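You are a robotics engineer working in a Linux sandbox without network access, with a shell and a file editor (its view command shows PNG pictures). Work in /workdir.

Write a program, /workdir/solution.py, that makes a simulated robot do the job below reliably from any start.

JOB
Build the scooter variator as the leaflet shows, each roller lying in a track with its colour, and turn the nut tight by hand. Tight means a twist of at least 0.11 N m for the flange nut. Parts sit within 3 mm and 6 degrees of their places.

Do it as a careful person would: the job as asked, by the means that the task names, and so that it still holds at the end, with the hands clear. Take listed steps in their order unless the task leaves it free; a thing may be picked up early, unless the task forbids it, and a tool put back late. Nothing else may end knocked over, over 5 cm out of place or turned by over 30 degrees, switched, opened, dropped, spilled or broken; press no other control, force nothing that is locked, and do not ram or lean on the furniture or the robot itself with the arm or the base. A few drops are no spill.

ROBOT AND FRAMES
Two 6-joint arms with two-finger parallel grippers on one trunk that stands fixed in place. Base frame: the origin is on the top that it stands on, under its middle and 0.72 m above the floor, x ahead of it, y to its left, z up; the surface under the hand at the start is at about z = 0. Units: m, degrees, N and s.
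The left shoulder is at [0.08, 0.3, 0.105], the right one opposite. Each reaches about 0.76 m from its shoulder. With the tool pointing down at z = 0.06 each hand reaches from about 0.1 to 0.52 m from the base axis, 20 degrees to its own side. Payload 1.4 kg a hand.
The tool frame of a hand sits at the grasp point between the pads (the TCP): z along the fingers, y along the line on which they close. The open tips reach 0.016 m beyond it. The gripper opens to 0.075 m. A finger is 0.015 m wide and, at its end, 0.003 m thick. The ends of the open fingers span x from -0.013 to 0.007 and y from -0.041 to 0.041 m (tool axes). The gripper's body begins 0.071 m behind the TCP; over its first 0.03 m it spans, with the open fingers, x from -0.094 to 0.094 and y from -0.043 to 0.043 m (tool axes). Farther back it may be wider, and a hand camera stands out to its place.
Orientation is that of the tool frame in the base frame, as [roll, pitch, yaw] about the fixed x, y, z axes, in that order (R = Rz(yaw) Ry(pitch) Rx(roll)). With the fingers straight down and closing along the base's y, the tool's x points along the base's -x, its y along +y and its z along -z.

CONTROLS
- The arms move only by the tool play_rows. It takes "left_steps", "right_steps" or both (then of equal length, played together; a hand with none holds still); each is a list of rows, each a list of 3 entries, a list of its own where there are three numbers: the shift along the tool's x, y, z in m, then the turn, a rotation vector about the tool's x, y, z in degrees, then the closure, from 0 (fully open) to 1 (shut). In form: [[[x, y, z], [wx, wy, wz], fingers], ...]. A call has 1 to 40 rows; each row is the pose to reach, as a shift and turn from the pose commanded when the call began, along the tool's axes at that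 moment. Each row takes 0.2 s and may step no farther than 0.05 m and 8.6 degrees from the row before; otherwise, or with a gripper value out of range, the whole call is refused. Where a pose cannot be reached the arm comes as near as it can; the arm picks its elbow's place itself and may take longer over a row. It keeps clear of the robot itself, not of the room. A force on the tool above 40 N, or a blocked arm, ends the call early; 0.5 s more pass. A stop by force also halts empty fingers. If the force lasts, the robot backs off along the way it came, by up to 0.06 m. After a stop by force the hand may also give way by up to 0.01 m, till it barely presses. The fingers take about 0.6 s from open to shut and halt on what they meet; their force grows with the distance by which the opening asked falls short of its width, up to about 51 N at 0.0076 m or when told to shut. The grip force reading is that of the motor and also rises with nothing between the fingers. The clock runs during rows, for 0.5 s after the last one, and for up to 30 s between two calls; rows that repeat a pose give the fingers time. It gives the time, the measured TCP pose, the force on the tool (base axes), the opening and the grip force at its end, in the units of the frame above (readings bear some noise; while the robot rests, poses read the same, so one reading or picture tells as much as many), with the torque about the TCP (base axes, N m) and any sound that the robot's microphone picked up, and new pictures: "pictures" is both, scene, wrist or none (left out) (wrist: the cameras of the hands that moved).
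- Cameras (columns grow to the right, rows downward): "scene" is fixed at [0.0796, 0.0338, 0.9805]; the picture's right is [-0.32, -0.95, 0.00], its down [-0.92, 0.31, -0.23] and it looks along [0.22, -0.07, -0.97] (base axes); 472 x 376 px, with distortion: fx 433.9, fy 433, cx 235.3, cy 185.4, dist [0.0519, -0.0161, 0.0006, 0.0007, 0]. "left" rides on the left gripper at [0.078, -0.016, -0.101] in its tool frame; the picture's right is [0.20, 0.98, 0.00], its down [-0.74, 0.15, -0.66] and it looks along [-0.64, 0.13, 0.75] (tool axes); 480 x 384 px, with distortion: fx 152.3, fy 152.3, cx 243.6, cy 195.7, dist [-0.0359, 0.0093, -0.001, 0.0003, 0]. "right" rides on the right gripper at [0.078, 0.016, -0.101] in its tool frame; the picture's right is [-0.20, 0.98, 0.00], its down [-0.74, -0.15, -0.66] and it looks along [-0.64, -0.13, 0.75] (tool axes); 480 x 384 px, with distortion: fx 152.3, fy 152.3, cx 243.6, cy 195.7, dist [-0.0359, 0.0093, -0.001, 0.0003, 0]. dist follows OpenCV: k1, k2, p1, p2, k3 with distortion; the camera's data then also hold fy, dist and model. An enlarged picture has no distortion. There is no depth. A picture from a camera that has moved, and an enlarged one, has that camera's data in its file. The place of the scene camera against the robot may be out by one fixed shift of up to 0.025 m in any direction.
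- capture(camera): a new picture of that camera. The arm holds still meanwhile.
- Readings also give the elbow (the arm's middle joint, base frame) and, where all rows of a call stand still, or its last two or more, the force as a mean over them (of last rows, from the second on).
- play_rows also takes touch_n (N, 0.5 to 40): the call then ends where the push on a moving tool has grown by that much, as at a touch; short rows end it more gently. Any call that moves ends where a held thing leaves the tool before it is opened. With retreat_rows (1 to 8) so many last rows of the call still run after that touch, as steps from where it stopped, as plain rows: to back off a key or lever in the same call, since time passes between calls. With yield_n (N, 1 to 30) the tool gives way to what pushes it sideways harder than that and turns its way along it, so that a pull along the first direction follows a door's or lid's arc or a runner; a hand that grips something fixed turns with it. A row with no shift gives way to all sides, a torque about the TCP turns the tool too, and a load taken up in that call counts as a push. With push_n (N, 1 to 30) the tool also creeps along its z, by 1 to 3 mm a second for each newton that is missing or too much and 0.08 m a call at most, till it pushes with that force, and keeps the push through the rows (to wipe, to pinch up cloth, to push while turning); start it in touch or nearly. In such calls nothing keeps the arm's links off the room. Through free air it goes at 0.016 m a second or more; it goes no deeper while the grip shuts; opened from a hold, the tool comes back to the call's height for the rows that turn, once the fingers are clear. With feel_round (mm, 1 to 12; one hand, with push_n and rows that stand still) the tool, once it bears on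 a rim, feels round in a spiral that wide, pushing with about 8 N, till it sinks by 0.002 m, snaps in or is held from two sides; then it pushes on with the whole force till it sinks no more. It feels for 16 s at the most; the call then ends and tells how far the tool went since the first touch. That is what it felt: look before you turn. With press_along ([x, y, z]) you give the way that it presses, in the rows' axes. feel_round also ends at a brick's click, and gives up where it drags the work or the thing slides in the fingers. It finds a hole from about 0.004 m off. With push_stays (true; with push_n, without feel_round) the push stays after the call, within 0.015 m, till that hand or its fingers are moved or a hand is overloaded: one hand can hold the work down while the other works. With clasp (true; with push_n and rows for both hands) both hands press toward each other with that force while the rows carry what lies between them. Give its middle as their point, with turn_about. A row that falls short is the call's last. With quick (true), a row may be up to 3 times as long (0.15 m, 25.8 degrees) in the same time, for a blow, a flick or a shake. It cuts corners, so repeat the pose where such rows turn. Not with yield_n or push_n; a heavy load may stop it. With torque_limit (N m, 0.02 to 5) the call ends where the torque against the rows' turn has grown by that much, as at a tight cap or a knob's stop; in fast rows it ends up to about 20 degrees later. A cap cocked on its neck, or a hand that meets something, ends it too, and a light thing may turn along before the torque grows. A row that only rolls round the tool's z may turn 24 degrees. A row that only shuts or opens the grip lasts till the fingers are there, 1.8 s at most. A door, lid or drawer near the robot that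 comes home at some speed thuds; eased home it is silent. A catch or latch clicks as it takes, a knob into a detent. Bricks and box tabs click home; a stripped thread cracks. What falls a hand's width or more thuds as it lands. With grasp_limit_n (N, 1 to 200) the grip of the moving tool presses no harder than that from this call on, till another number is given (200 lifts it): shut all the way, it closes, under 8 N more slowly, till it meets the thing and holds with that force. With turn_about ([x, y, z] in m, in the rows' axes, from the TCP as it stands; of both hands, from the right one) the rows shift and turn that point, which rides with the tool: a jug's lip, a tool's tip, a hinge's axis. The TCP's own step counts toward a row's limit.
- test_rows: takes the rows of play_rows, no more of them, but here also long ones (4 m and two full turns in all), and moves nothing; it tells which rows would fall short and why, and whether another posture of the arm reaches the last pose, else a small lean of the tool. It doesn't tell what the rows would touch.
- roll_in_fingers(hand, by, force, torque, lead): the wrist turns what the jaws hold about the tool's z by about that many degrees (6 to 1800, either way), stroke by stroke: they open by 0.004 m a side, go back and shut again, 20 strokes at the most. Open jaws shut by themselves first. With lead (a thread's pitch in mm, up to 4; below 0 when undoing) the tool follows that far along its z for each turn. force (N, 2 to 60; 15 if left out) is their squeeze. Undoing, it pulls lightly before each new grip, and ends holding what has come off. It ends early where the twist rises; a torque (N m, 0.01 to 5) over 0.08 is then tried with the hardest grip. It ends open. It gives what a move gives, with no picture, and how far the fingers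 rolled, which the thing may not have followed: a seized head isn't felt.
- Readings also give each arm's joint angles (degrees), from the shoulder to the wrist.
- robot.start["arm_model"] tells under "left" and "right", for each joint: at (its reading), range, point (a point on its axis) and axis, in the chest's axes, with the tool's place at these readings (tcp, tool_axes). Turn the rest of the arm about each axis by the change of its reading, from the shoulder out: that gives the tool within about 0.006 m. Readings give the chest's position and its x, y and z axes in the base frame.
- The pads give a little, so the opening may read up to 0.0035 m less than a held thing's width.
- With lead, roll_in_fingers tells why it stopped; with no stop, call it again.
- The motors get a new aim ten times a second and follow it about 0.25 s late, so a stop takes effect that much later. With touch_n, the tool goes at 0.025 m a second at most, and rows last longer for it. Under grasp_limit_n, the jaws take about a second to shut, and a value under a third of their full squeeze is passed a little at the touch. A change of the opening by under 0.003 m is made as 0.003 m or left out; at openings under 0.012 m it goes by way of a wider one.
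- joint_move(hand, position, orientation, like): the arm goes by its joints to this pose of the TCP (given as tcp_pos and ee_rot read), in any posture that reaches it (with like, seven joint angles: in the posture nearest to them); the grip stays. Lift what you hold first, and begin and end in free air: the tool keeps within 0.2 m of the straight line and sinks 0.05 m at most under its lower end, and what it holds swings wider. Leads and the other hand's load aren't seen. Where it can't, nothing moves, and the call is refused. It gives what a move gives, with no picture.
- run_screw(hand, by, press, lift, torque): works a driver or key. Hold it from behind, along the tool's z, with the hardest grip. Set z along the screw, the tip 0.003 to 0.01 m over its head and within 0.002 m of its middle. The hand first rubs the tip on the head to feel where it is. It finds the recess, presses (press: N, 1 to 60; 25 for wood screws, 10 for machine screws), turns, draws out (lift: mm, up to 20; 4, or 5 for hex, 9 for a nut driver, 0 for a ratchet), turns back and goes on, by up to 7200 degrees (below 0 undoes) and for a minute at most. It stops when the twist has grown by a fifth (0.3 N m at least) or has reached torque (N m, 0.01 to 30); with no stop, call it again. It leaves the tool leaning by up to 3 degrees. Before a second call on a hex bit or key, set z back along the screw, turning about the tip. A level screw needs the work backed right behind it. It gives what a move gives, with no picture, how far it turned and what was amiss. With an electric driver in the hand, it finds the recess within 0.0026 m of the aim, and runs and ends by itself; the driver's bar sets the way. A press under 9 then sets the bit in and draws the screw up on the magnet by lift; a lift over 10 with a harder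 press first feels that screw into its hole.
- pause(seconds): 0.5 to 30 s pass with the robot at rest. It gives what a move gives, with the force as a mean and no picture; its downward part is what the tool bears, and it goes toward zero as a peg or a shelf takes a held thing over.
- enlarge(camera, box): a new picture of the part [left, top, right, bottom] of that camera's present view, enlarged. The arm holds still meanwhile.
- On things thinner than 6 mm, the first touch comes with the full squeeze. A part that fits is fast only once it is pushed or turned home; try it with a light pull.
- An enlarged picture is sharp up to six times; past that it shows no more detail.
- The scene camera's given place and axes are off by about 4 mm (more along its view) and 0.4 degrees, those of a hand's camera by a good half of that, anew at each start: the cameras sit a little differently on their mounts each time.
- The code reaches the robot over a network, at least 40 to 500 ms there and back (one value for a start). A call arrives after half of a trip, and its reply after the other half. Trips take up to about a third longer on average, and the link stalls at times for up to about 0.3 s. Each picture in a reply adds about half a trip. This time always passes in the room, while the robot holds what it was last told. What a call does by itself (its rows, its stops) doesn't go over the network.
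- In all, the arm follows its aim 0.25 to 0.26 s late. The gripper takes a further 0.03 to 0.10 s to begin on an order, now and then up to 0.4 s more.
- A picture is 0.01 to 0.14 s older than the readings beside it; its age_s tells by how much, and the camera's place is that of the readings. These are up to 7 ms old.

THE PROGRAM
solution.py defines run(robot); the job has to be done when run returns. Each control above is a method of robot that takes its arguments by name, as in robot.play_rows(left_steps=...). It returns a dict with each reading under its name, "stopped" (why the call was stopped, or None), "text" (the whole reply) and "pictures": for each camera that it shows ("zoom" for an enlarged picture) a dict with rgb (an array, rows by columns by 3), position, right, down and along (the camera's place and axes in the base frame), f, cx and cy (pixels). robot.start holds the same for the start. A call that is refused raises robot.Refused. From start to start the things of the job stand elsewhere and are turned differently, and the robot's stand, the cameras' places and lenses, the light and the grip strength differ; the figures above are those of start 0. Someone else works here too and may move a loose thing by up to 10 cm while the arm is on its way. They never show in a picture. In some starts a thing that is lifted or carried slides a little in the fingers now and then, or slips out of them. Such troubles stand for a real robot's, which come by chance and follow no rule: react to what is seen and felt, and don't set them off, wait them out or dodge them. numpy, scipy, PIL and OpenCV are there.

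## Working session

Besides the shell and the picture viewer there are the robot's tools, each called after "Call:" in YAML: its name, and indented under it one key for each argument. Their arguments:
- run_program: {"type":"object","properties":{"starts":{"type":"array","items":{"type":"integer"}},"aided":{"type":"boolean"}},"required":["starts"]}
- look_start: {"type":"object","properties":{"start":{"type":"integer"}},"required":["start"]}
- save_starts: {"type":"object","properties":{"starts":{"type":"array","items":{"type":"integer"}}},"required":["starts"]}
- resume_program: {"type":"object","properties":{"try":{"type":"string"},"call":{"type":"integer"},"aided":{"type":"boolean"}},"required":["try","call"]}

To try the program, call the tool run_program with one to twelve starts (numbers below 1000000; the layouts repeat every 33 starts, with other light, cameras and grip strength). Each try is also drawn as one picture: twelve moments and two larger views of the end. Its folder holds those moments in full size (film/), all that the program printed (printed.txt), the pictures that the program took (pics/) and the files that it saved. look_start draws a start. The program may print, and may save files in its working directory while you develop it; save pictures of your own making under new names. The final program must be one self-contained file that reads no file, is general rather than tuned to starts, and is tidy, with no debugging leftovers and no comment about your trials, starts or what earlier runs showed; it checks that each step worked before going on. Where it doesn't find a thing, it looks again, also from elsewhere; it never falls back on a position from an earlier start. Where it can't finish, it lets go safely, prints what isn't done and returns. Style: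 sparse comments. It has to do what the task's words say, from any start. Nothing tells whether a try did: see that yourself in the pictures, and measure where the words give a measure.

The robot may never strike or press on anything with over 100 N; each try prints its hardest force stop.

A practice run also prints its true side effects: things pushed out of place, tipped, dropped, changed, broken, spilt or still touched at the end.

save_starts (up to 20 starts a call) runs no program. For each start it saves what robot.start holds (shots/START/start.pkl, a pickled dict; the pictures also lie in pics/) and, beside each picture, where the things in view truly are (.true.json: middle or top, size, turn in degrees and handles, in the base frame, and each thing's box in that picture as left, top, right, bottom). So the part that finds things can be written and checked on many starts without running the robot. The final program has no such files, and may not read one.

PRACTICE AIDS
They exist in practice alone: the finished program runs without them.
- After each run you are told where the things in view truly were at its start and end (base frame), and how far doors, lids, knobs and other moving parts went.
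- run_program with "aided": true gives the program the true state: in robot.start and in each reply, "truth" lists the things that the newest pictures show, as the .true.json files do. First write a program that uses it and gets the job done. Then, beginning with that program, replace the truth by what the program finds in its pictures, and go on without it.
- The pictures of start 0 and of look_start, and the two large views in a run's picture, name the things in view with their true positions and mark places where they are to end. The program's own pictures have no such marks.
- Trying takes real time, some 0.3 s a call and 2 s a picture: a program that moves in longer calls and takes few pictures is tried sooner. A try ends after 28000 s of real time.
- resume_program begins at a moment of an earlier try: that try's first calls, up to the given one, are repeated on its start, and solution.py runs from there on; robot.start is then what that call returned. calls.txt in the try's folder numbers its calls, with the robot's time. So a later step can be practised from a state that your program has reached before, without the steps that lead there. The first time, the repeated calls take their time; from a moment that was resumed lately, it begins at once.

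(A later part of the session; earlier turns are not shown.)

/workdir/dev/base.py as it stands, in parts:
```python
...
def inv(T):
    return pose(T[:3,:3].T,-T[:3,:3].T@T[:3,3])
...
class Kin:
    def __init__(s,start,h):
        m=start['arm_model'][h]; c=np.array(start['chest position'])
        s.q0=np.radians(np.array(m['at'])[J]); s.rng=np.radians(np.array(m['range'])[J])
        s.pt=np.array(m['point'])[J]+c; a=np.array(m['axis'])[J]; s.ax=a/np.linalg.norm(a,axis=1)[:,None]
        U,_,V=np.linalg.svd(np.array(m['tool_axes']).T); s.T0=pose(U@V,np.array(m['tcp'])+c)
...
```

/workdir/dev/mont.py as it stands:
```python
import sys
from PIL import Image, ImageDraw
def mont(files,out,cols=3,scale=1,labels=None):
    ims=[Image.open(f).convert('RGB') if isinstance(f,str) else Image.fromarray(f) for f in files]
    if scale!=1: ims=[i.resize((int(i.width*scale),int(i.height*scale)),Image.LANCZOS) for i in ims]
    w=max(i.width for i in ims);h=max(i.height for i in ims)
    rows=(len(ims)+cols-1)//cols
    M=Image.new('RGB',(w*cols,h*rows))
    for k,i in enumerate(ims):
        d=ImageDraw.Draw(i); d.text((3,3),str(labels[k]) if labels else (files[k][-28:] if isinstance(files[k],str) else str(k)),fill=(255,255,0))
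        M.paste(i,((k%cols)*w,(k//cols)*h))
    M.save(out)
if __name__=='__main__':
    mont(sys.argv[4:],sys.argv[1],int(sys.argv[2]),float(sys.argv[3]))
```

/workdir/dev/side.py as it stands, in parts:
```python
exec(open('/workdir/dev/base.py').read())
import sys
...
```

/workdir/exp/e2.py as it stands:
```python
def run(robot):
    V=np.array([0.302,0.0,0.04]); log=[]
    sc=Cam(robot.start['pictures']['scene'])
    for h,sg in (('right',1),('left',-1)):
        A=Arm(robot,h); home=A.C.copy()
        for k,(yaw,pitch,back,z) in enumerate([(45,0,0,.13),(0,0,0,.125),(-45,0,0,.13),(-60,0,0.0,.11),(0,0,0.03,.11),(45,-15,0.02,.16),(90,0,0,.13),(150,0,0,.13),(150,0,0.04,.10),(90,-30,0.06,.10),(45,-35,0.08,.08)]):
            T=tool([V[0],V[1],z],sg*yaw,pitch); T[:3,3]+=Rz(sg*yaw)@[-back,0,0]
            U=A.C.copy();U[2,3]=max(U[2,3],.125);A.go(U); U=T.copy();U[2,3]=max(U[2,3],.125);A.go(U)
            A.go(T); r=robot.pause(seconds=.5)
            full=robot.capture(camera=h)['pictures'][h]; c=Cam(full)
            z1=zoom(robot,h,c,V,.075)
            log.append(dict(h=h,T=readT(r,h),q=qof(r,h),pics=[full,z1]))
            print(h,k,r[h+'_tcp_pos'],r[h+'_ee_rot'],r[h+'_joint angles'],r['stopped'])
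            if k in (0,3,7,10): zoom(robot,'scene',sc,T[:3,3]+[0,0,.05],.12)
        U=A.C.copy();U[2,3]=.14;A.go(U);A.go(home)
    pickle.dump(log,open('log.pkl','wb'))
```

View /workdir/view/z.png

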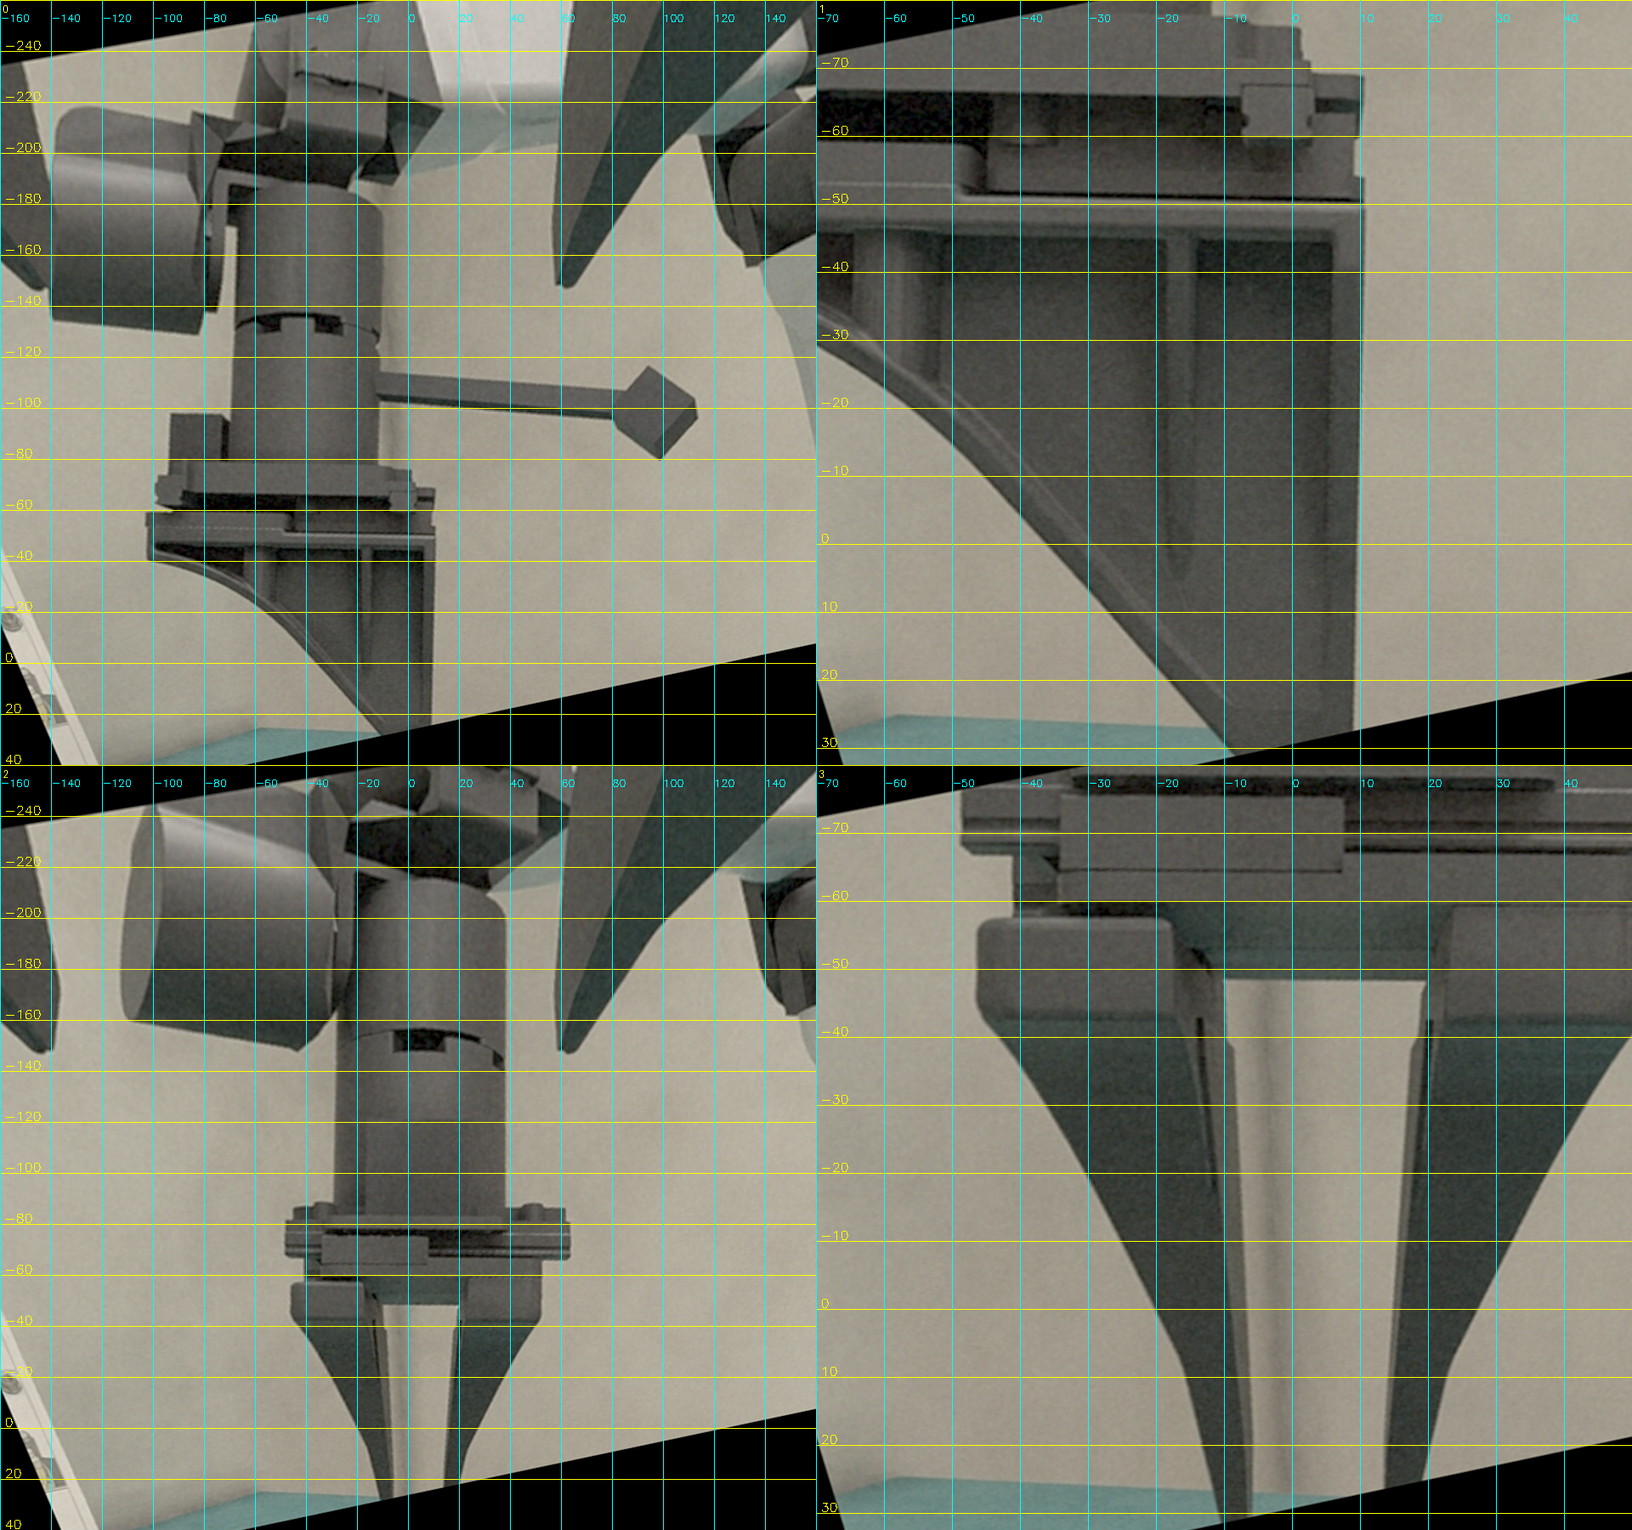

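```bash
cd /workdir; mkdir -p src; cat > src/00_head.py <<'E'
"""Builds a scooter variator: sleeve, rollers, ramp plate, slide pieces, spacer and nut."""
import cv2
import numpy as np
from scipy.spatial import ConvexHull
from scipy.spatial.transform import Rotation

MM = 1e-3
DEG = np.pi / 180
X, Y, Z = np.eye(3)


class Trouble(Exception):
    """A step did not work; the message says why."""


# ---------------------------------------------------------------- rigid motion

def pose(rot=np.eye(3), at=(0, 0, 0)):
    T = np.eye(4)
    T[:3, :3], T[:3, 3] = rot, at
    return T


def shift(x=0.0, y=0.0, z=0.0):
    return pose(at=(x, y, z))


def rotation(vector):
    return cv2.Rodrigues(np.array(vector, float))[0]


def turn(axis, degrees):
    return pose(rotation(axis * degrees * DEG))


def rotvec(rot):
    return Rotation.from_matrix(rot[:3, :3]).as_rotvec()


def inverse(T):
    return pose(T[:3, :3].T, -T[:3, :3].T @ T[:3, 3])


def apply(T, points):
    return np.asarray(points) @ T[:3, :3].T + T[:3, 3]


def motion(step):
    return pose(rotation(step[3:]), step[:3])


def between(A, B):
    """The step, in A's axes, that leads from A to B."""
    D = inverse(A) @ B
    return np.r_[D[:3, 3], rotvec(D)]


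def skew(v):
    return np.array([[0, -v[2], v[1]], [v[2], 0, -v[0]], [-v[1], v[0], 0]])


def adjoint(T):
    """Carries a small step from the frame T to the frame that T is given in."""
    R = T[:3, :3]
    return np.block([[R, skew(T[:3, 3]) @ R], [np.zeros((3, 3)), R]])


def norm(v):
    return np.linalg.norm(v, axis=-1)


def unit(v):
    return v / np.maximum(norm(v), 1e-12)[..., None]


def angle(a, b):
    return np.arccos(np.clip(unit(a) @ unit(b), -1, 1)) / DEG


def heading(v):
    return np.arctan2(v[1], v[0]) / DEG


def wrap(degrees, period=360):
    return (degrees + period / 2) % period - period / 2


def spread(mm, degrees):
    """A covariance of a pose from its standard deviations."""
    return np.diag(np.r_[np.ones(3) * mm * MM, np.ones(3) * degrees * DEG] ** 2)


def rigid(columns):
    U, _, V = np.linalg.svd(np.array(columns, float).T)
    return U @ V


E
cat > src/10_shape.py <<'E'
# ---------------------------------------------------------------- shapes

def polygon(radius, sides, z, start=0.0):
    a = (start + np.arange(sides) * 360 / sides) * DEG
    return np.c_[radius * np.cos(a), radius * np.sin(a), np.full(sides, z)]


def rectangle(x0, x1, y, z):
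    return np.array([[x0, -y, z], [x1, -y, z], [x1, y, z], [x0, y, z]], float)


class Shape:
    """The edges that a thing shows and the solids that hide them. Sizes are given in mm."""

    def __init__(self, step):
        self.step, self.frame = step, pose()
        self.points, self.tangents = np.zeros((0, 3)), np.zeros((0, 3))
        self.barrels, self.hulls, self.tubes = [], [], []

    def _add(self, points, tangents):
        self.points = np.vstack([self.points, apply(self.frame, points * MM)])
        self.tangents = np.vstack([self.tangents, unit(tangents) @ self.frame[:3, :3].T])

    def _samples(self, length):
        n = max(1, int(length / self.step))
        return (np.arange(n) + 0.5) / n

    def line(self, *corners):
        for a, b in zip(np.array(corners[:-1], float), np.array(corners[1:], float)):
            t = 0.06 + 0.88 * self._samples(norm(b - a))
            self._add(a + t[:, None] * (b - a), np.tile(b - a, (len(t), 1)))

    def loop(self, corners):
        self.line(*corners, corners[0])

    def ring(self, radius, z, start=0, end=360):
        a = (start + (end - start) * self._samples(radius * (end - start) * DEG)) * DEG
        self._add(np.c_[radius * np.cos(a), radius * np.sin(a), 0 * a + z], np.c_[-np.sin(a), np.cos(a), 0 * a])

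    def barrel(self, radius, z0, z1):
        self.barrels.append((self.frame, radius * MM, (z0 + (z1 - z0) * self._samples(z1 - z0)) * MM))

    def hull(self, *corners):
        planes = ConvexHull(apply(self.frame, np.vstack(corners) * MM)).equations
        self.hulls.append(np.unique(planes.round(7), axis=0))

    def tube(self, inner, outer, z0, z1):
        self.tubes.append((inverse(self.frame), np.array([inner, outer, z0, z1]) * MM))

    def edges(self, eye):
        points, tangents = [self.points], [self.tangents]
        for frame, radius, heights in self.barrels:
            e = apply(inverse(frame), eye)
            half = np.arccos(min(1, radius / max(norm(e[:2]), 1e-6)))
            for a in np.arctan2(e[1], e[0]) + np.array([-half, half]):
                points.append(apply(frame, heights[:, None] * Z + [radius * np.cos(a), radius * np.sin(a), 0]))
                tangents.append(np.tile(frame[:3, 2], (len(heights), 1)))
        return np.vstack(points), np.vstack(tangents)

    def hides(self, eye, points, grow):
        """Which of the points the solids, grown by so much, hide from the eye."""
        hidden = np.zeros(len(points), bool)
        for planes in self.hulls:
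            near = planes[:, :3] @ eye + planes[:, 3] - grow
            rise = (points - eye) @ planes[:, :3].T
            t = -near / np.where(np.abs(rise) < 1e-12, 1e-12, rise)
            hidden |= np.where(rise < 0, t, 0).max(1).clip(0) < np.where(rise < 0, 1, t).min(1).clip(None, 1)
        for back, (inner, outer, z0, z1) in self.tubes:
            e = apply(back, eye)
            d = apply(back, points) - e
            t = np.sort((np.array([z0 - grow, z1 + grow]) - e[2]) / (d[:, 2:] + 1e-12), 1).clip(0, 1)
            closest = (-(d[:, :2] @ e[:2]) / (norm(d[:, :2]) ** 2 + 1e-12)).clip(t[:, 0], t[:, 1])
            r = [norm(e[:2] + s[:, None] * d[:, :2]) for s in (t[:, 0], t[:, 1], closest)]
            hidden |= (t[:, 1] > t[:, 0]) & (r[2] < outer + grow) & (np.maximum(r[0], r[1]) > inner - grow)
        return hidden


E
cat > src/20_vision.py <<'E'
# ---------------------------------------------------------------- pictures

class Picture:
    """An undistorted picture. Points are given in its camera's frame."""

    def __init__(self, data):
        self.focal = np.array([data["f"], data.get("fy", data["f"])], float)
        self.centre = np.array([data["cx"], data["cy"]], float)
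        self.stated = pose(rigid([data["right"], data["down"], data["along"]]), data["position"])
        rgb = np.ascontiguousarray(data["rgb"], np.uint8)
        if data.get("dist") is not None:
            K = np.array([[self.focal[0], 0, self.centre[0]], [0, self.focal[1], self.centre[1]], [0, 0, 1]])
            grid = cv2.initUndistortRectifyMap(K, np.array(data["dist"], float), None, K, rgb.shape[1::-1], cv2.CV_32FC1)
            rgb = cv2.remap(rgb, *grid, cv2.INTER_CUBIC, borderMode=cv2.BORDER_REPLICATE)
        self.size = np.array(rgb.shape[1::-1])
        self.rgb = cv2.GaussianBlur(rgb.astype(np.float32), (0, 0), 0.8)
        self.slopes = [cv2.Sobel(self.rgb, -1, 1 - i, i, scale=1 / 8) for i in (0, 1)]
        self.grain = max(0.25, float(np.percentile(norm(self.slopes[0]), 40)))

    def project(self, points):
        return points[..., :2] / np.maximum(points[..., 2:], 1e-4) * self.focal + self.centre

    def rays(self, pixels):
        xy = (np.asarray(pixels, float) - self.centre) / self.focal
        return np.concatenate([xy, np.ones_like(xy[..., :1])], -1)

    def inside(self, pixels, margin=3):
        return ((pixels > margin) & (pixels < self.size - 1 - margin)).all(-1)

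    @staticmethod
    def sample(image, pixels):
        grid = pixels.reshape(len(pixels), -1, 2).astype(np.float32)
        values = cv2.remap(image, grid[..., 0], grid[..., 1], cv2.INTER_LINEAR, borderMode=cv2.BORDER_REPLICATE)
        return values.reshape(pixels.shape[:-1] + image.shape[2:])

    def colours(self, points):
        return self.sample(self.rgb, self.project(points))

    def outline(self, shape, T, blockers=()):
        """The visible edge points of a shape at T, with their normals in the picture."""
        eye = inverse(T)[:3, 3]
        points, tangents = shape.edges(eye)
        seen = apply(T, points)
        pixels = self.project(seen)
        along = self.project(seen + 0.1 * MM * tangents @ T[:3, :3].T) - pixels
        keep = self.inside(pixels) & (seen[:, 2] > 0.02) & (norm(along) * seen[:, 2] > 0.025 * MM * self.focal[0])
        keep[keep] = ~shape.hides(eye, points[keep], -0.2 * MM)
        for other, U, grow in blockers:
            back = inverse(U)
            keep[keep] = ~other.hides(back[:3, 3], apply(back, seen[keep]), grow)
        return points[keep], unit(along[keep])[:, ::-1] * [1, -1]

    def crossings(self, pixels, normals, reach):
        """Offsets and strengths of the three best edges across each normal."""
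        offsets = np.arange(-np.ceil(reach) - 1, np.ceil(reach) + 1.1, 0.5)
        beside = normals[:, None, None, ::-1] * [1, -1] * np.array([-2.0, 0, 2])[:, None]
        grid = pixels[:, None, None] + offsets[:, None, None] * normals[:, None, None] + beside
        gx, gy = (self.sample(g, grid).mean(2) for g in self.slopes)
        nx, ny = normals[:, 0, None, None], normals[:, 1, None, None]
        across, along = norm(gx * nx + gy * ny), norm(gx * ny - gy * nx)
        a, b, c = across[:, :-2], across[:, 1:-1], across[:, 2:]
        peak = (b > a) & (b >= c) & (b > 2.2 * self.grain) & (b > 1.8 * along[:, 1:-1])
        where = offsets[1:-1] + 0.25 * (a - c) / np.minimum(a - 2 * b + c, -1e-6) * peak
        strength = np.where(peak, b / self.grain, 0)
        best = np.argsort(-strength, 1)[:, :3]
        return np.take_along_axis(where, best, 1), np.take_along_axis(strength, best, 1)

    def match(self, shape, T, blockers, reach):
        """Rows of a least-squares fit: slopes by the pose, offsets of the nearest edges, weights."""
        points, normals = self.outline(shape, T, blockers)
        if not len(points):
            return np.zeros((0, 6)), np.zeros(0), np.zeros(0)
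        seen = apply(T, points)
        where, strength = self.crossings(self.project(seen), normals, reach)
        worth = np.minimum(1, strength / 10) * np.minimum(1, 3 * strength / (strength[:, :1] + 1e-9))
        worth *= np.clip(1 - (where / (reach + 0.5)) ** 2, 0, 1) ** 2
        pick = np.arange(len(points)), worth.argmax(1)
        n = normals * self.focal / seen[:, 2:]
        slope = np.c_[n, -(n * seen[:, :2]).sum(1) / seen[:, 2]] @ T[:3, :3]
        return np.c_[slope, np.cross(points, slope)], where[pick], worth[pick]


class Fit:
    """A shape's pose in the camera's frame, refined on the edges in the pictures."""

    def __init__(self, pictures, shape, start, prior, covariance, blockers=(), reach=6):
        known, T = np.linalg.inv(covariance), start
        for r in [reach] * 3 + [max(2.5, reach / 2)] * 3 + [2.5] * 2 + [1.5] * 2:
            rows = [p.match(shape, T, blockers, r) for p in pictures]
            J, offset, weight = (np.concatenate(c) for c in zip(*rows))
            # Errors along an edge go together, so many points count for little more than few.
            scaled = weight * min(1, 40 / (weight.sum() + 1e-9)) / 0.35 ** 2
            self.information = J.T @ (J * scaled[:, None])
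            pull = J.T @ (scaled * offset) + known @ between(T, prior)
            T = T @ motion(np.linalg.solve(self.information + known, pull))
        self.pose, self.covariance = T, np.linalg.inv(self.information + known)
        self.count = int(((weight > 0.1) & (np.abs(offset) < 1)).sum())
        self.share = self.count / max(len(offset), 12)


def search(picture, shape, poses, reach, blockers=()):
    """Slides each pose across the picture by up to reach; gives (score, pose), the best first."""
    results, channels = [], {}
    for T in poses:
        points, normals = picture.outline(shape, T, blockers)
        if len(points) < 12:
            continue
        some = np.linspace(0, len(points) - 1, min(len(points), 160)).astype(int)
        seen, normals = apply(T, points[some]), normals[some]
        depth = np.median(seen[:, 2])
        n = int(min(reach / depth * picture.focal[0], 300) / 2) + 1
        bins = np.round(np.arctan2(normals[:, 1], normals[:, 0]) / np.pi * 8).astype(int) % 8
        total = np.zeros((2 * n + 1, 2 * n + 1), np.float32)
        for (u, v), k in zip(np.round(picture.project(seen) / 2).astype(int), bins):
            if (k, n) not in channels:
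                channels[k, n] = np.pad(edge_channel(picture, k), n)
            total += channels[k, n][v:v + 2 * n + 1, u:u + 2 * n + 1]
        v, u = np.unravel_index(total.argmax(), total.shape)
        slide = 2 * np.array([u - n, v - n]) / picture.focal * depth
        results.append((total[v, u] / max(len(seen), 30), shift(*slide) @ T))
    return sorted(results, key=lambda r: -r[0])


def edge_channel(picture, k):
    """Half-size map of how well edges with the k-th of eight directions show."""
    store = picture.__dict__.setdefault("channels", {})
    if k not in store:
        c, s = np.cos(k * np.pi / 8), np.sin(k * np.pi / 8)
        gx, gy = picture.slopes
        clear = norm(gx * c + gy * s) - 1.5 * norm(gx * s - gy * c) - 1.5 * picture.grain
        clear = np.clip(clear / (5 * picture.grain), 0, 1).astype(np.float32)
        store[k] = cv2.GaussianBlur(cv2.dilate(clear, np.ones((3, 3))), (0, 0), 1.5)[::2, ::2]
    return store[k]


E
cat > dev/lib.py <<'E'
import glob,pickle,sys,json,os
sys.path.insert(0,'/workdir/dev')
from mont import mont
for _f in sorted(glob.glob('/workdir/src/*.py')): exec(compile(open(_f).read(),_f,'exec'))
np.set_printoptions(precision=3,suppress=True,linewidth=170)
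def overlay(pic,items,scale=2,crop=None,flip=True,gamma=.7):
    im=cv2.resize(((pic.rgb/255).clip(0,1)**gamma*255).astype(np.uint8),None,fx=scale,fy=scale,interpolation=cv2.INTER_CUBIC)
    for it in items:
        shape,T=it[:2]; bl=it[2] if len(it)>2 else ()
        P,N=pic.outline(shape,T,bl)
        if not len(P): continue
        uv=pic.project(apply(T,P)); _,o,w=pic.match(shape,T,bl,1.5)
        for p,oo,ww in zip(uv,o,w):
            cv2.circle(im,tuple(np.round(((p+.5)*scale-.5)*16).astype(int)),20,(255,255,0) if ww>.1 and abs(oo)<1 else (255,0,255),-1,cv2.LINE_AA,4)
    if crop is not None:
        c,h=crop; c=np.clip(np.array(c)*scale,h*scale,np.array(im.shape[1::-1])-h*scale).astype(int); h=int(h*scale); im=im[c[1]-h:c[1]+h,c[0]-h:c[0]+h]
    return np.ascontiguousarray(im[::-1,::-1]) if flip else im
def calibrate(build,p,free,obs,rounds=(4,3,2,2,1.5),fixedpose=False,sig=1.5):
    """obs: list of dict(pic,T,prior,cov,bl). Alternates pose fits with a Schur step on the sizes."""
    p=dict(p);p0=dict(p)
    for reach in rounds:
        counts=[]; orig=Shape._samples
        def rec(self,l):
            t=orig(self,l); counts.append(t); return t
        Shape._samples=rec; S=build(p); alt=[]
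        for k in free:
            it=iter(counts); Shape._samples=lambda self,l: next(it); alt.append(build({**p,k:p[k]+.01}))
        Shape._samples=orig
        H=np.eye(len(free))/sig**2; g=np.array([p0[k]-p[k] for k in free])/sig**2; res=[]
        for o in obs:
            f=Fit([o['pic']],S,o['T'],o['prior'],o['cov'],o.get('bl',()),reach); o['T']=T=f.pose; o['fit']=f; pic=o['pic']
            P,N=pic.outline(S,T,o.get('bl',())); 
            if not len(P): continue
            J,off,w=pic.match(S,T,o.get('bl',()),reach); eye=inverse(T)[:3,3]; allP=S.edges(eye)[0]
            from scipy.spatial import cKDTree
            idx=cKDTree(allP).query(P)[1]
            B=np.array([((a.edges(eye)[0][idx]-P)*J[:,:3]).sum(1)/.01 for a in alt]).T
            w=w/.5**2; A=J.T@(J*w[:,None])+np.linalg.inv(o['cov']); C=J.T@(B*w[:,None]); gp=J.T@(w*off)+np.linalg.inv(o['cov'])@between(T,o['prior'])
            H+=B.T@(B*w[:,None])-C.T@np.linalg.solve(A,C); g+=B.T@(w*off)-C.T@np.linalg.solve(A,gp); res.append(np.sqrt((w*off**2).sum()/(w.sum()+1e-9)))
        d=np.linalg.solve(H,g)
        for k,x in zip(free,d): p[k]=float(p[k]+x)
    sd=np.sqrt(np.diag(np.linalg.inv(H)))
    print('rms',np.mean(res).round(2),'share',np.round([o['fit'].share for o in obs],2))
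    print(', '.join(f'{k}={p[k]:.2f}'+(f'(±{s:.1f})' if s>.15 else '') for k,s in zip(free,sd)))
    return p
def finger0(side):
    s=Shape(1)
    s.hull([[x,side*y,z] for x,y,z in [(7,0,16),(-4,0,16),(7,2.5,16),(-4,2.5,16),(7,0,-65),(-75,0,-65),(7,8,-8),(-25,8,-8)]])
    s.hull([[x,side*y,z] for x,y,z in [(7,0,-8),(-25,0,-8),(7,8,-8),(-25,8,-8),(7,0,-65),(-90,0,-65),(7,35,-65),(-90,35,-65)]])
    return s
def readT(r,h): return pose(Rotation.from_euler('xyz',r[h+'_ee_rot'],degrees=True).as_matrix(),r[h+'_tcp_pos'])
E
cat > dev/calv.py <<'E'
exec(open('/workdir/dev/lib.py').read())
def build(p):
    g=type('g',(),p); s=Shape(2.0)
    s.ring(g.ri,g.zr); s.ring(g.ro,g.zro); s.ring(g.rb,g.zrb); s.tube(g.ri,g.ro,g.zrb,g.zr); s.tube(0,g.ro,g.zrb,g.zf)
    s.ring(g.bi,g.zb); s.ring(g.bo,g.zbo); s.tube(g.bi,g.bo,g.zf,g.zb)
    s.barrel(g.rs,52,72); s.tube(0,g.rs,g.zf,73); s.barrel(g.rt,76,91); s.tube(0,g.rt,73,g.zt-1); s.ring(g.rtt,g.zt); s.tube(0,g.rtt,80,g.zt)
    s.loop(rectangle(-g.bw,g.bw,g.bw,g.zp)); s.hull(rectangle(-g.bw,g.bw,g.bw,g.zp),rectangle(-g.bw,g.bw,g.bw,0))
    def bolt(x,y,z,R,h,w):
        s.frame=shift(x*MM,y*MM); s.loop(polygon(R,6,z)); s.hull(polygon(R,6,z),polygon(R,6,z-h)); s.ring(w,z-h)
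    for x in(-1,1):
        for y in (-1,1): bolt(x*g.bc,y*g.bc,g.zc,g.hr,g.hh,g.hw)
    for k in range(6):
        s.frame=F=turn(Z,30+60*k); sl=np.tan(g.slope*DEG); zz=lambda r:50+(r-44)*sl
        s.line((g.r0,-g.tw,zz(g.r0)),(g.r0,g.tw,zz(g.r0))); s.line((g.r1-8,-g.tw,zz(g.r1-8)),(g.r1,-g.tw,zz(g.r1)),(g.r1,g.tw,zz(g.r1)),(g.r1-8,g.tw,zz(g.r1-8)))
        s.hull([(r,y,z) for y in (-g.tw,g.tw) for r,z in ((g.r0,zz(g.r0)),(g.r1,zz(g.r1)),(g.r1,zz(g.r0)))])
        for y in (-1,1):
            s.line((20,y*g.wy,g.wz),(50,y*g.wy,g.wz)); s.line((20,y*g.wo,g.wzo),(50,y*g.wo,g.wzo))
            s.hull([(r,y*a,b) for r in (18,51) for a,b in ((8,g.zf),(8,g.wz-2.5),(g.wy,g.wz),(g.wo,g.wzo),(g.wo,g.zf))])
        s.frame=F@shift(44*MM,0,50*MM)@turn(Y,-g.slope); s.ring(g.dr,0)
        s.frame=F
        if k%2:
            s.loop(rectangle(g.c0,g.c1,g.cw,g.cz)); s.hull(rectangle(g.c0,g.c1,g.cw,g.cz),rectangle(g.c0,g.c1,g.cw,g.zr)); s.hull(rectangle(59,g.c1,7,g.zr),rectangle(59,g.c1,7,g.zp))
            c=apply(F,[g.pr,0,0]); bolt(c[0],c[1],g.pz,g.pR,g.ph,g.pw)
        else:
            s.frame=turn(Z,60+60*k)
            for r in (g.f0,g.f1): s.line((r,-g.fw,50),(r,-g.fw,g.fz),(r,-g.ftw,g.ft)); s.line((r,g.fw,50),(r,g.fw,g.fz),(r,g.ftw,g.ft))
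            for y in (-1,1): s.line((g.f0,y*g.fw,g.fz),(g.f1,y*g.fw,g.fz)); s.line((g.f0,y*g.ftw,g.ft),(g.f1,y*g.ftw,g.ft))
            s.hull(rectangle(g.f0,g.f1,g.fw,g.zf),rectangle(g.f0,g.f1,g.fw,g.fz),rectangle(g.f0,g.f1,g.ftw,g.ft))
    return s
p=dict(ri=54.3,ro=57.5,zr=53,zro=53,rb=57.5,zrb=34,zf=41,bi=11,bo=14.5,zb=49,zbo=49,rs=7,rt=6,zt=93.5,rtt=4.8,bw=80,zp=6,bc=70,zc=12,hr=5.8,hh=4.5,hw=7,slope=28,r0=27,r1=51.5,tw=7.7,wy=9.7,wz=49.5,wo=10.5,wzo=49.5,dr=4,c0=55,c1=71,cw=7,cz=56,pr=64,pz=62,pR=5.8,ph=4.5,pw=6.8,f0=38.5,f1=48.5,fw=2,fz=64,ft=67,ftw=.5)
if os.path.exists('/workdir/dev/pv.json'): p.update(json.load(open('/workdir/dev/pv.json')))
for a in sys.argv[1:]: k,v=a.split('='); p[k]=float(v)
log=pickle.load(open('/workdir/dev/ba1.pkl','rb')); obs=[]; S=build(p); V=shift(.293)
for i,L in enumerate(log):
    for j in (1,0):
        pic=Picture(L['pics'][j]); T=inverse(L['camT'])@V; tc=inverse(pic.stated)@L['T']
        bl=[(finger0(sd),tc@shift(0,sd*.0375),3*MM) for sd in(-1,1)]
        if j==1: T=Fit([pic],S,search(pic,S,[T],.008,bl)[0][1],T,spread(10,3),bl,10).pose; T1=T
        else: T=T1
        obs.append(dict(pic=pic,T=T,prior=T,cov=spread(10,5),bl=bl))
p=calibrate(build,p,[k for k in p if k!='zf'],obs)
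json.dump(p,open('/workdir/dev/pv.json','w')); S=build(p)
pickle.dump([(L['h'],L['q'],L['T'],inverse(obs[2*i]['T']),obs[2*i]['pic'].stated) for i,L in enumerate(log)],open('/workdir/dev/poses0.pkl','wb'))
mont([overlay(obs[i]['pic'],[(S,obs[i]['T'],obs[i]['bl'])]) for i in (2,4,18,40)],'/workdir/view/z.png',2)
E
time python3 dev/calv.py
```

```text
rms 0.48 share [0.77 0.67 0.76 0.7  0.78 0.67 0.75 0.66 0.71 0.7  0.72 0.69 0.78 0.68 0.78 0.65 0.59 0.67 0.61 0.64 0.56 0.61 0.76 0.74 0.8  0.71 0.81 0.68 0.78 0.7  0.77 0.74 0.74
 0.73 0.77 0.71 0.8  0.68 0.74 0.69 0.66 0.74 0.46 0.65]
ri=52.74, ro=56.08, zr=56.31, zro=56.07, rb=56.12, zrb=35.75, bi=11.56, bo=14.79, zb=49.07, zbo=49.17, rs=6.98, rt=5.95, zt=94.09, rtt=4.75, bw=80.07, zp=4.81, bc=69.14, zc=11.74, hr=5.47, hh=5.21, hw=6.34, slope=25.78, r0=27.08, r1=51.92, tw=7.68, wy=9.19, wz=51.18, wo=10.31, wzo=50.89, dr=4.05, c0=53.29, c1=69.56, cw=7.01, cz=58.26, pr=63.20, pz=63.95, pR=6.10, ph=2.97, pw=6.39, f0=39.40, f1=49.35, fw=1.96, fz=65.89, ft=69.05, ftw=0.66
real	1m9.396s
user	1m30.723s
sys	0m1.025s
```

View /workdir/view/z.png

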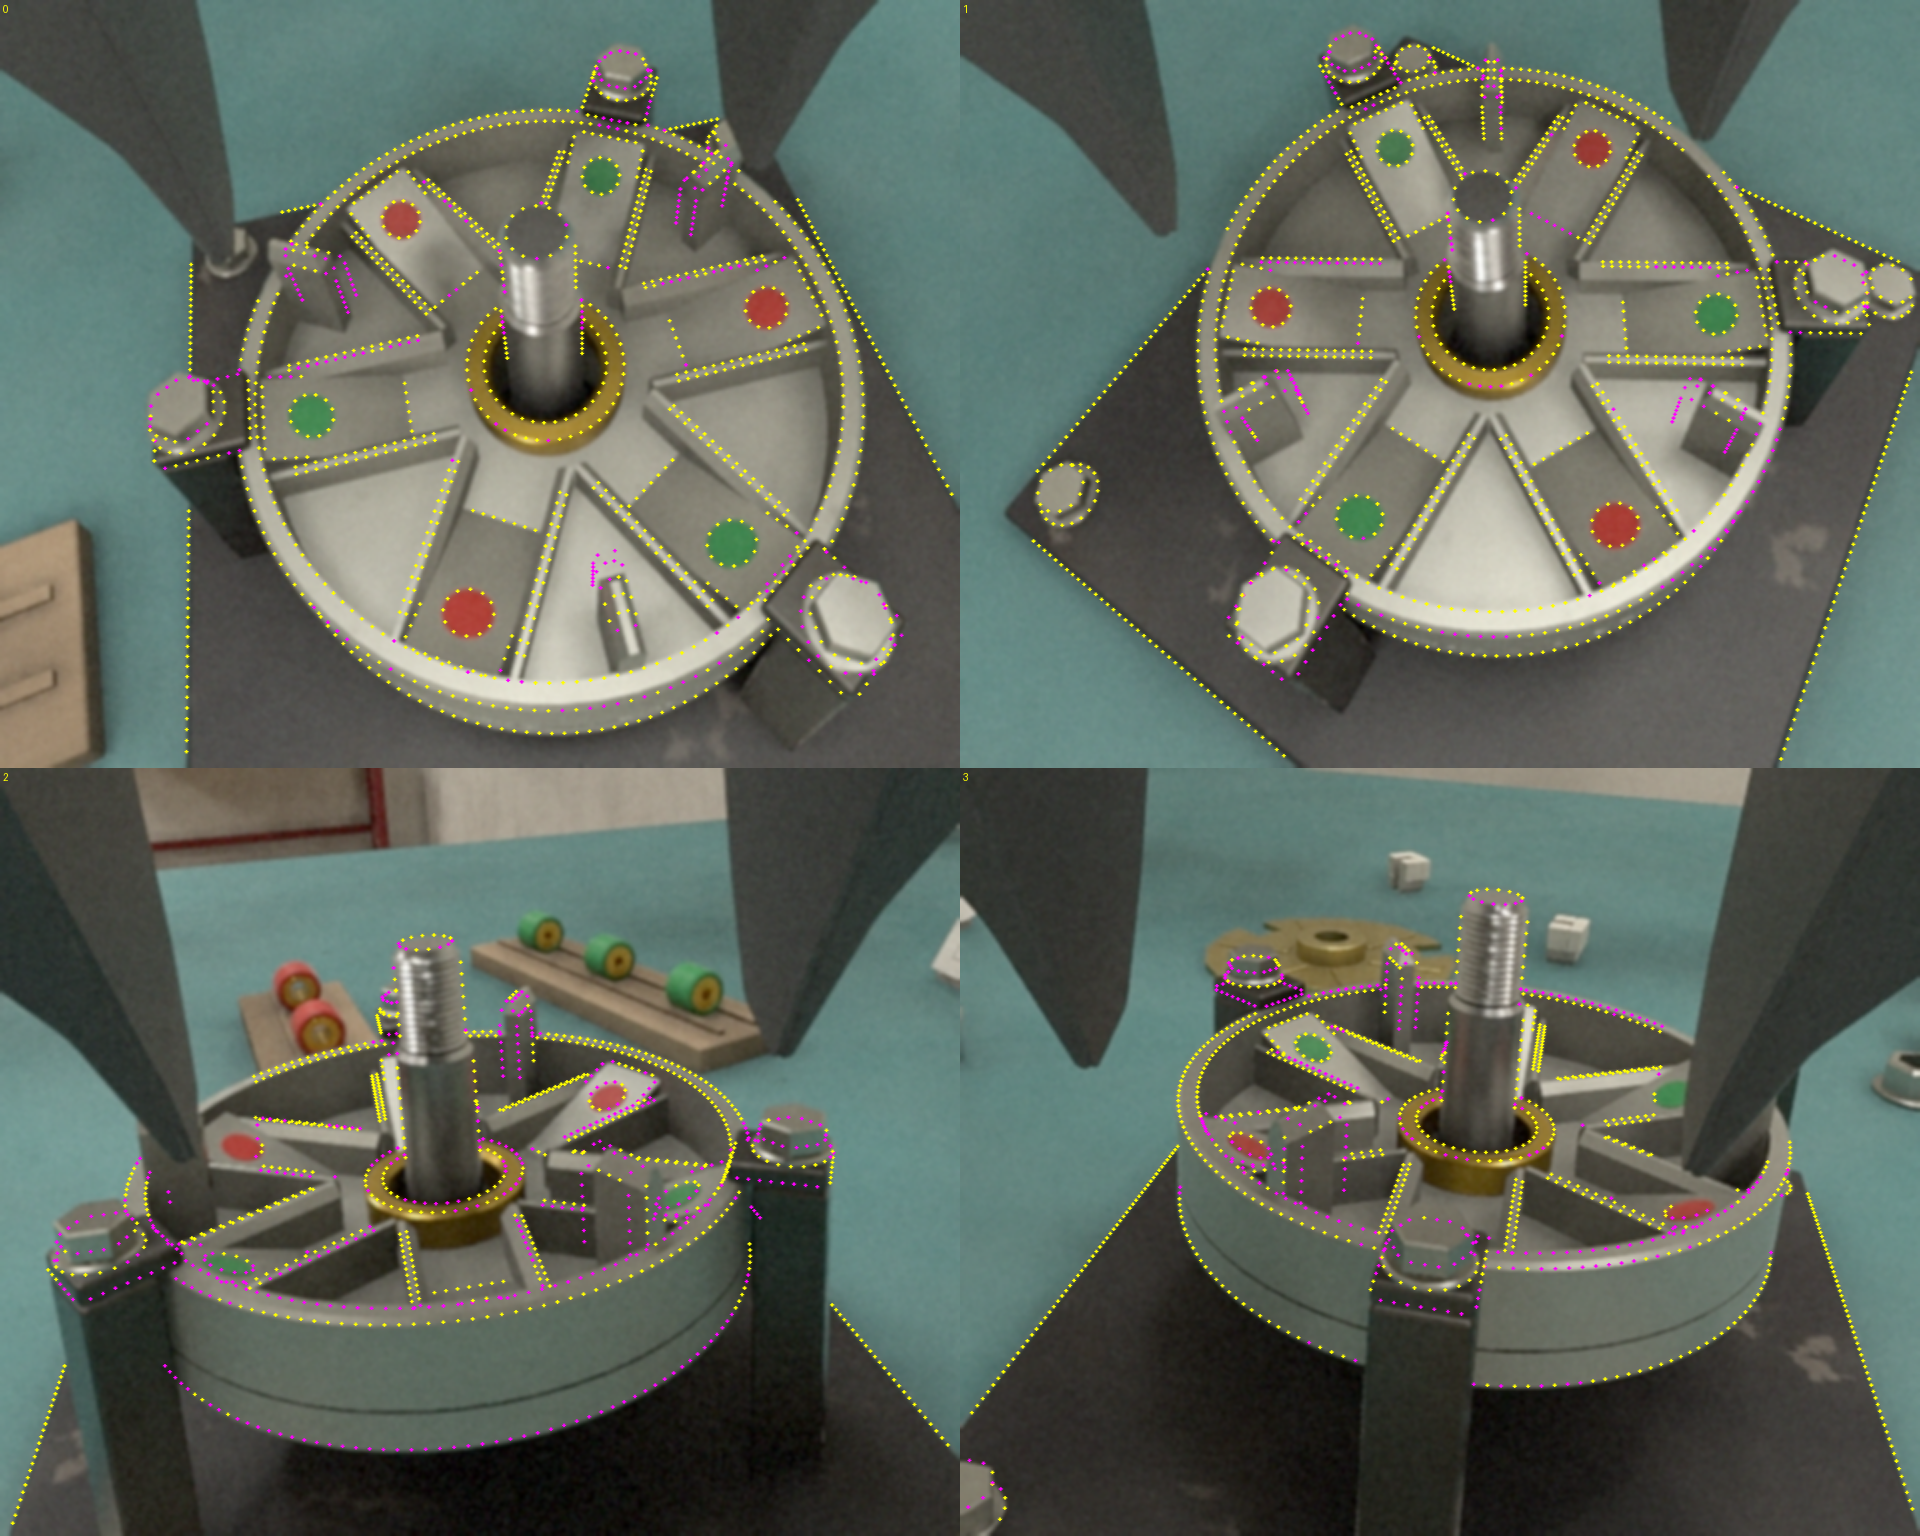

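```bash
cd /workdir; export OMP_NUM_THREADS=1; python3 dev/calv.py f0=42 f1=52 fz=65 ft=68 cz=60 pz=66.3 ph=5 pR=5.5 c0=53.5 c1=70 pr=63 slope=28 zf=41.5 >/dev/null; python3 dev/calv.py
```

```text
rms 0.39 share [0.91 0.72 0.91 0.71 0.89 0.7  0.89 0.72 0.87 0.72 0.9  0.75 0.9  0.71 0.89 0.7  0.86 0.72 0.81 0.7  0.8  0.66 0.9  0.77 0.92 0.74 0.92 0.72 0.91 0.74 0.91 0.76 0.89
 0.79 0.91 0.76 0.91 0.73 0.89 0.73 0.86 0.79 0.8  0.68]
ri=52.43, ro=56.00, zr=57.04, zro=56.19, rb=56.02, zrb=35.89, bi=11.54, bo=14.97, zb=49.22, zbo=48.55, rs=6.96, rt=5.96, zt=94.13, rtt=4.75, bw=79.98, zp=5.03, bc=69.06, zc=11.98, hr=5.45, hh=5.33, hw=6.36, slope=24.70, r0=27.05, r1=52.08, tw=7.58, wy=9.14, wz=51.19, wo=10.30, wzo=51.07, dr=4.06, c0=53.19, c1=69.11, cw=6.59, cz=60.75, pr=63.10, pz=66.81, pR=5.44, ph=5.37, pw=6.40, f0=42.03, f1=52.63, fw=2.01, fz=66.05, ft=69.17, ftw=0.68
```

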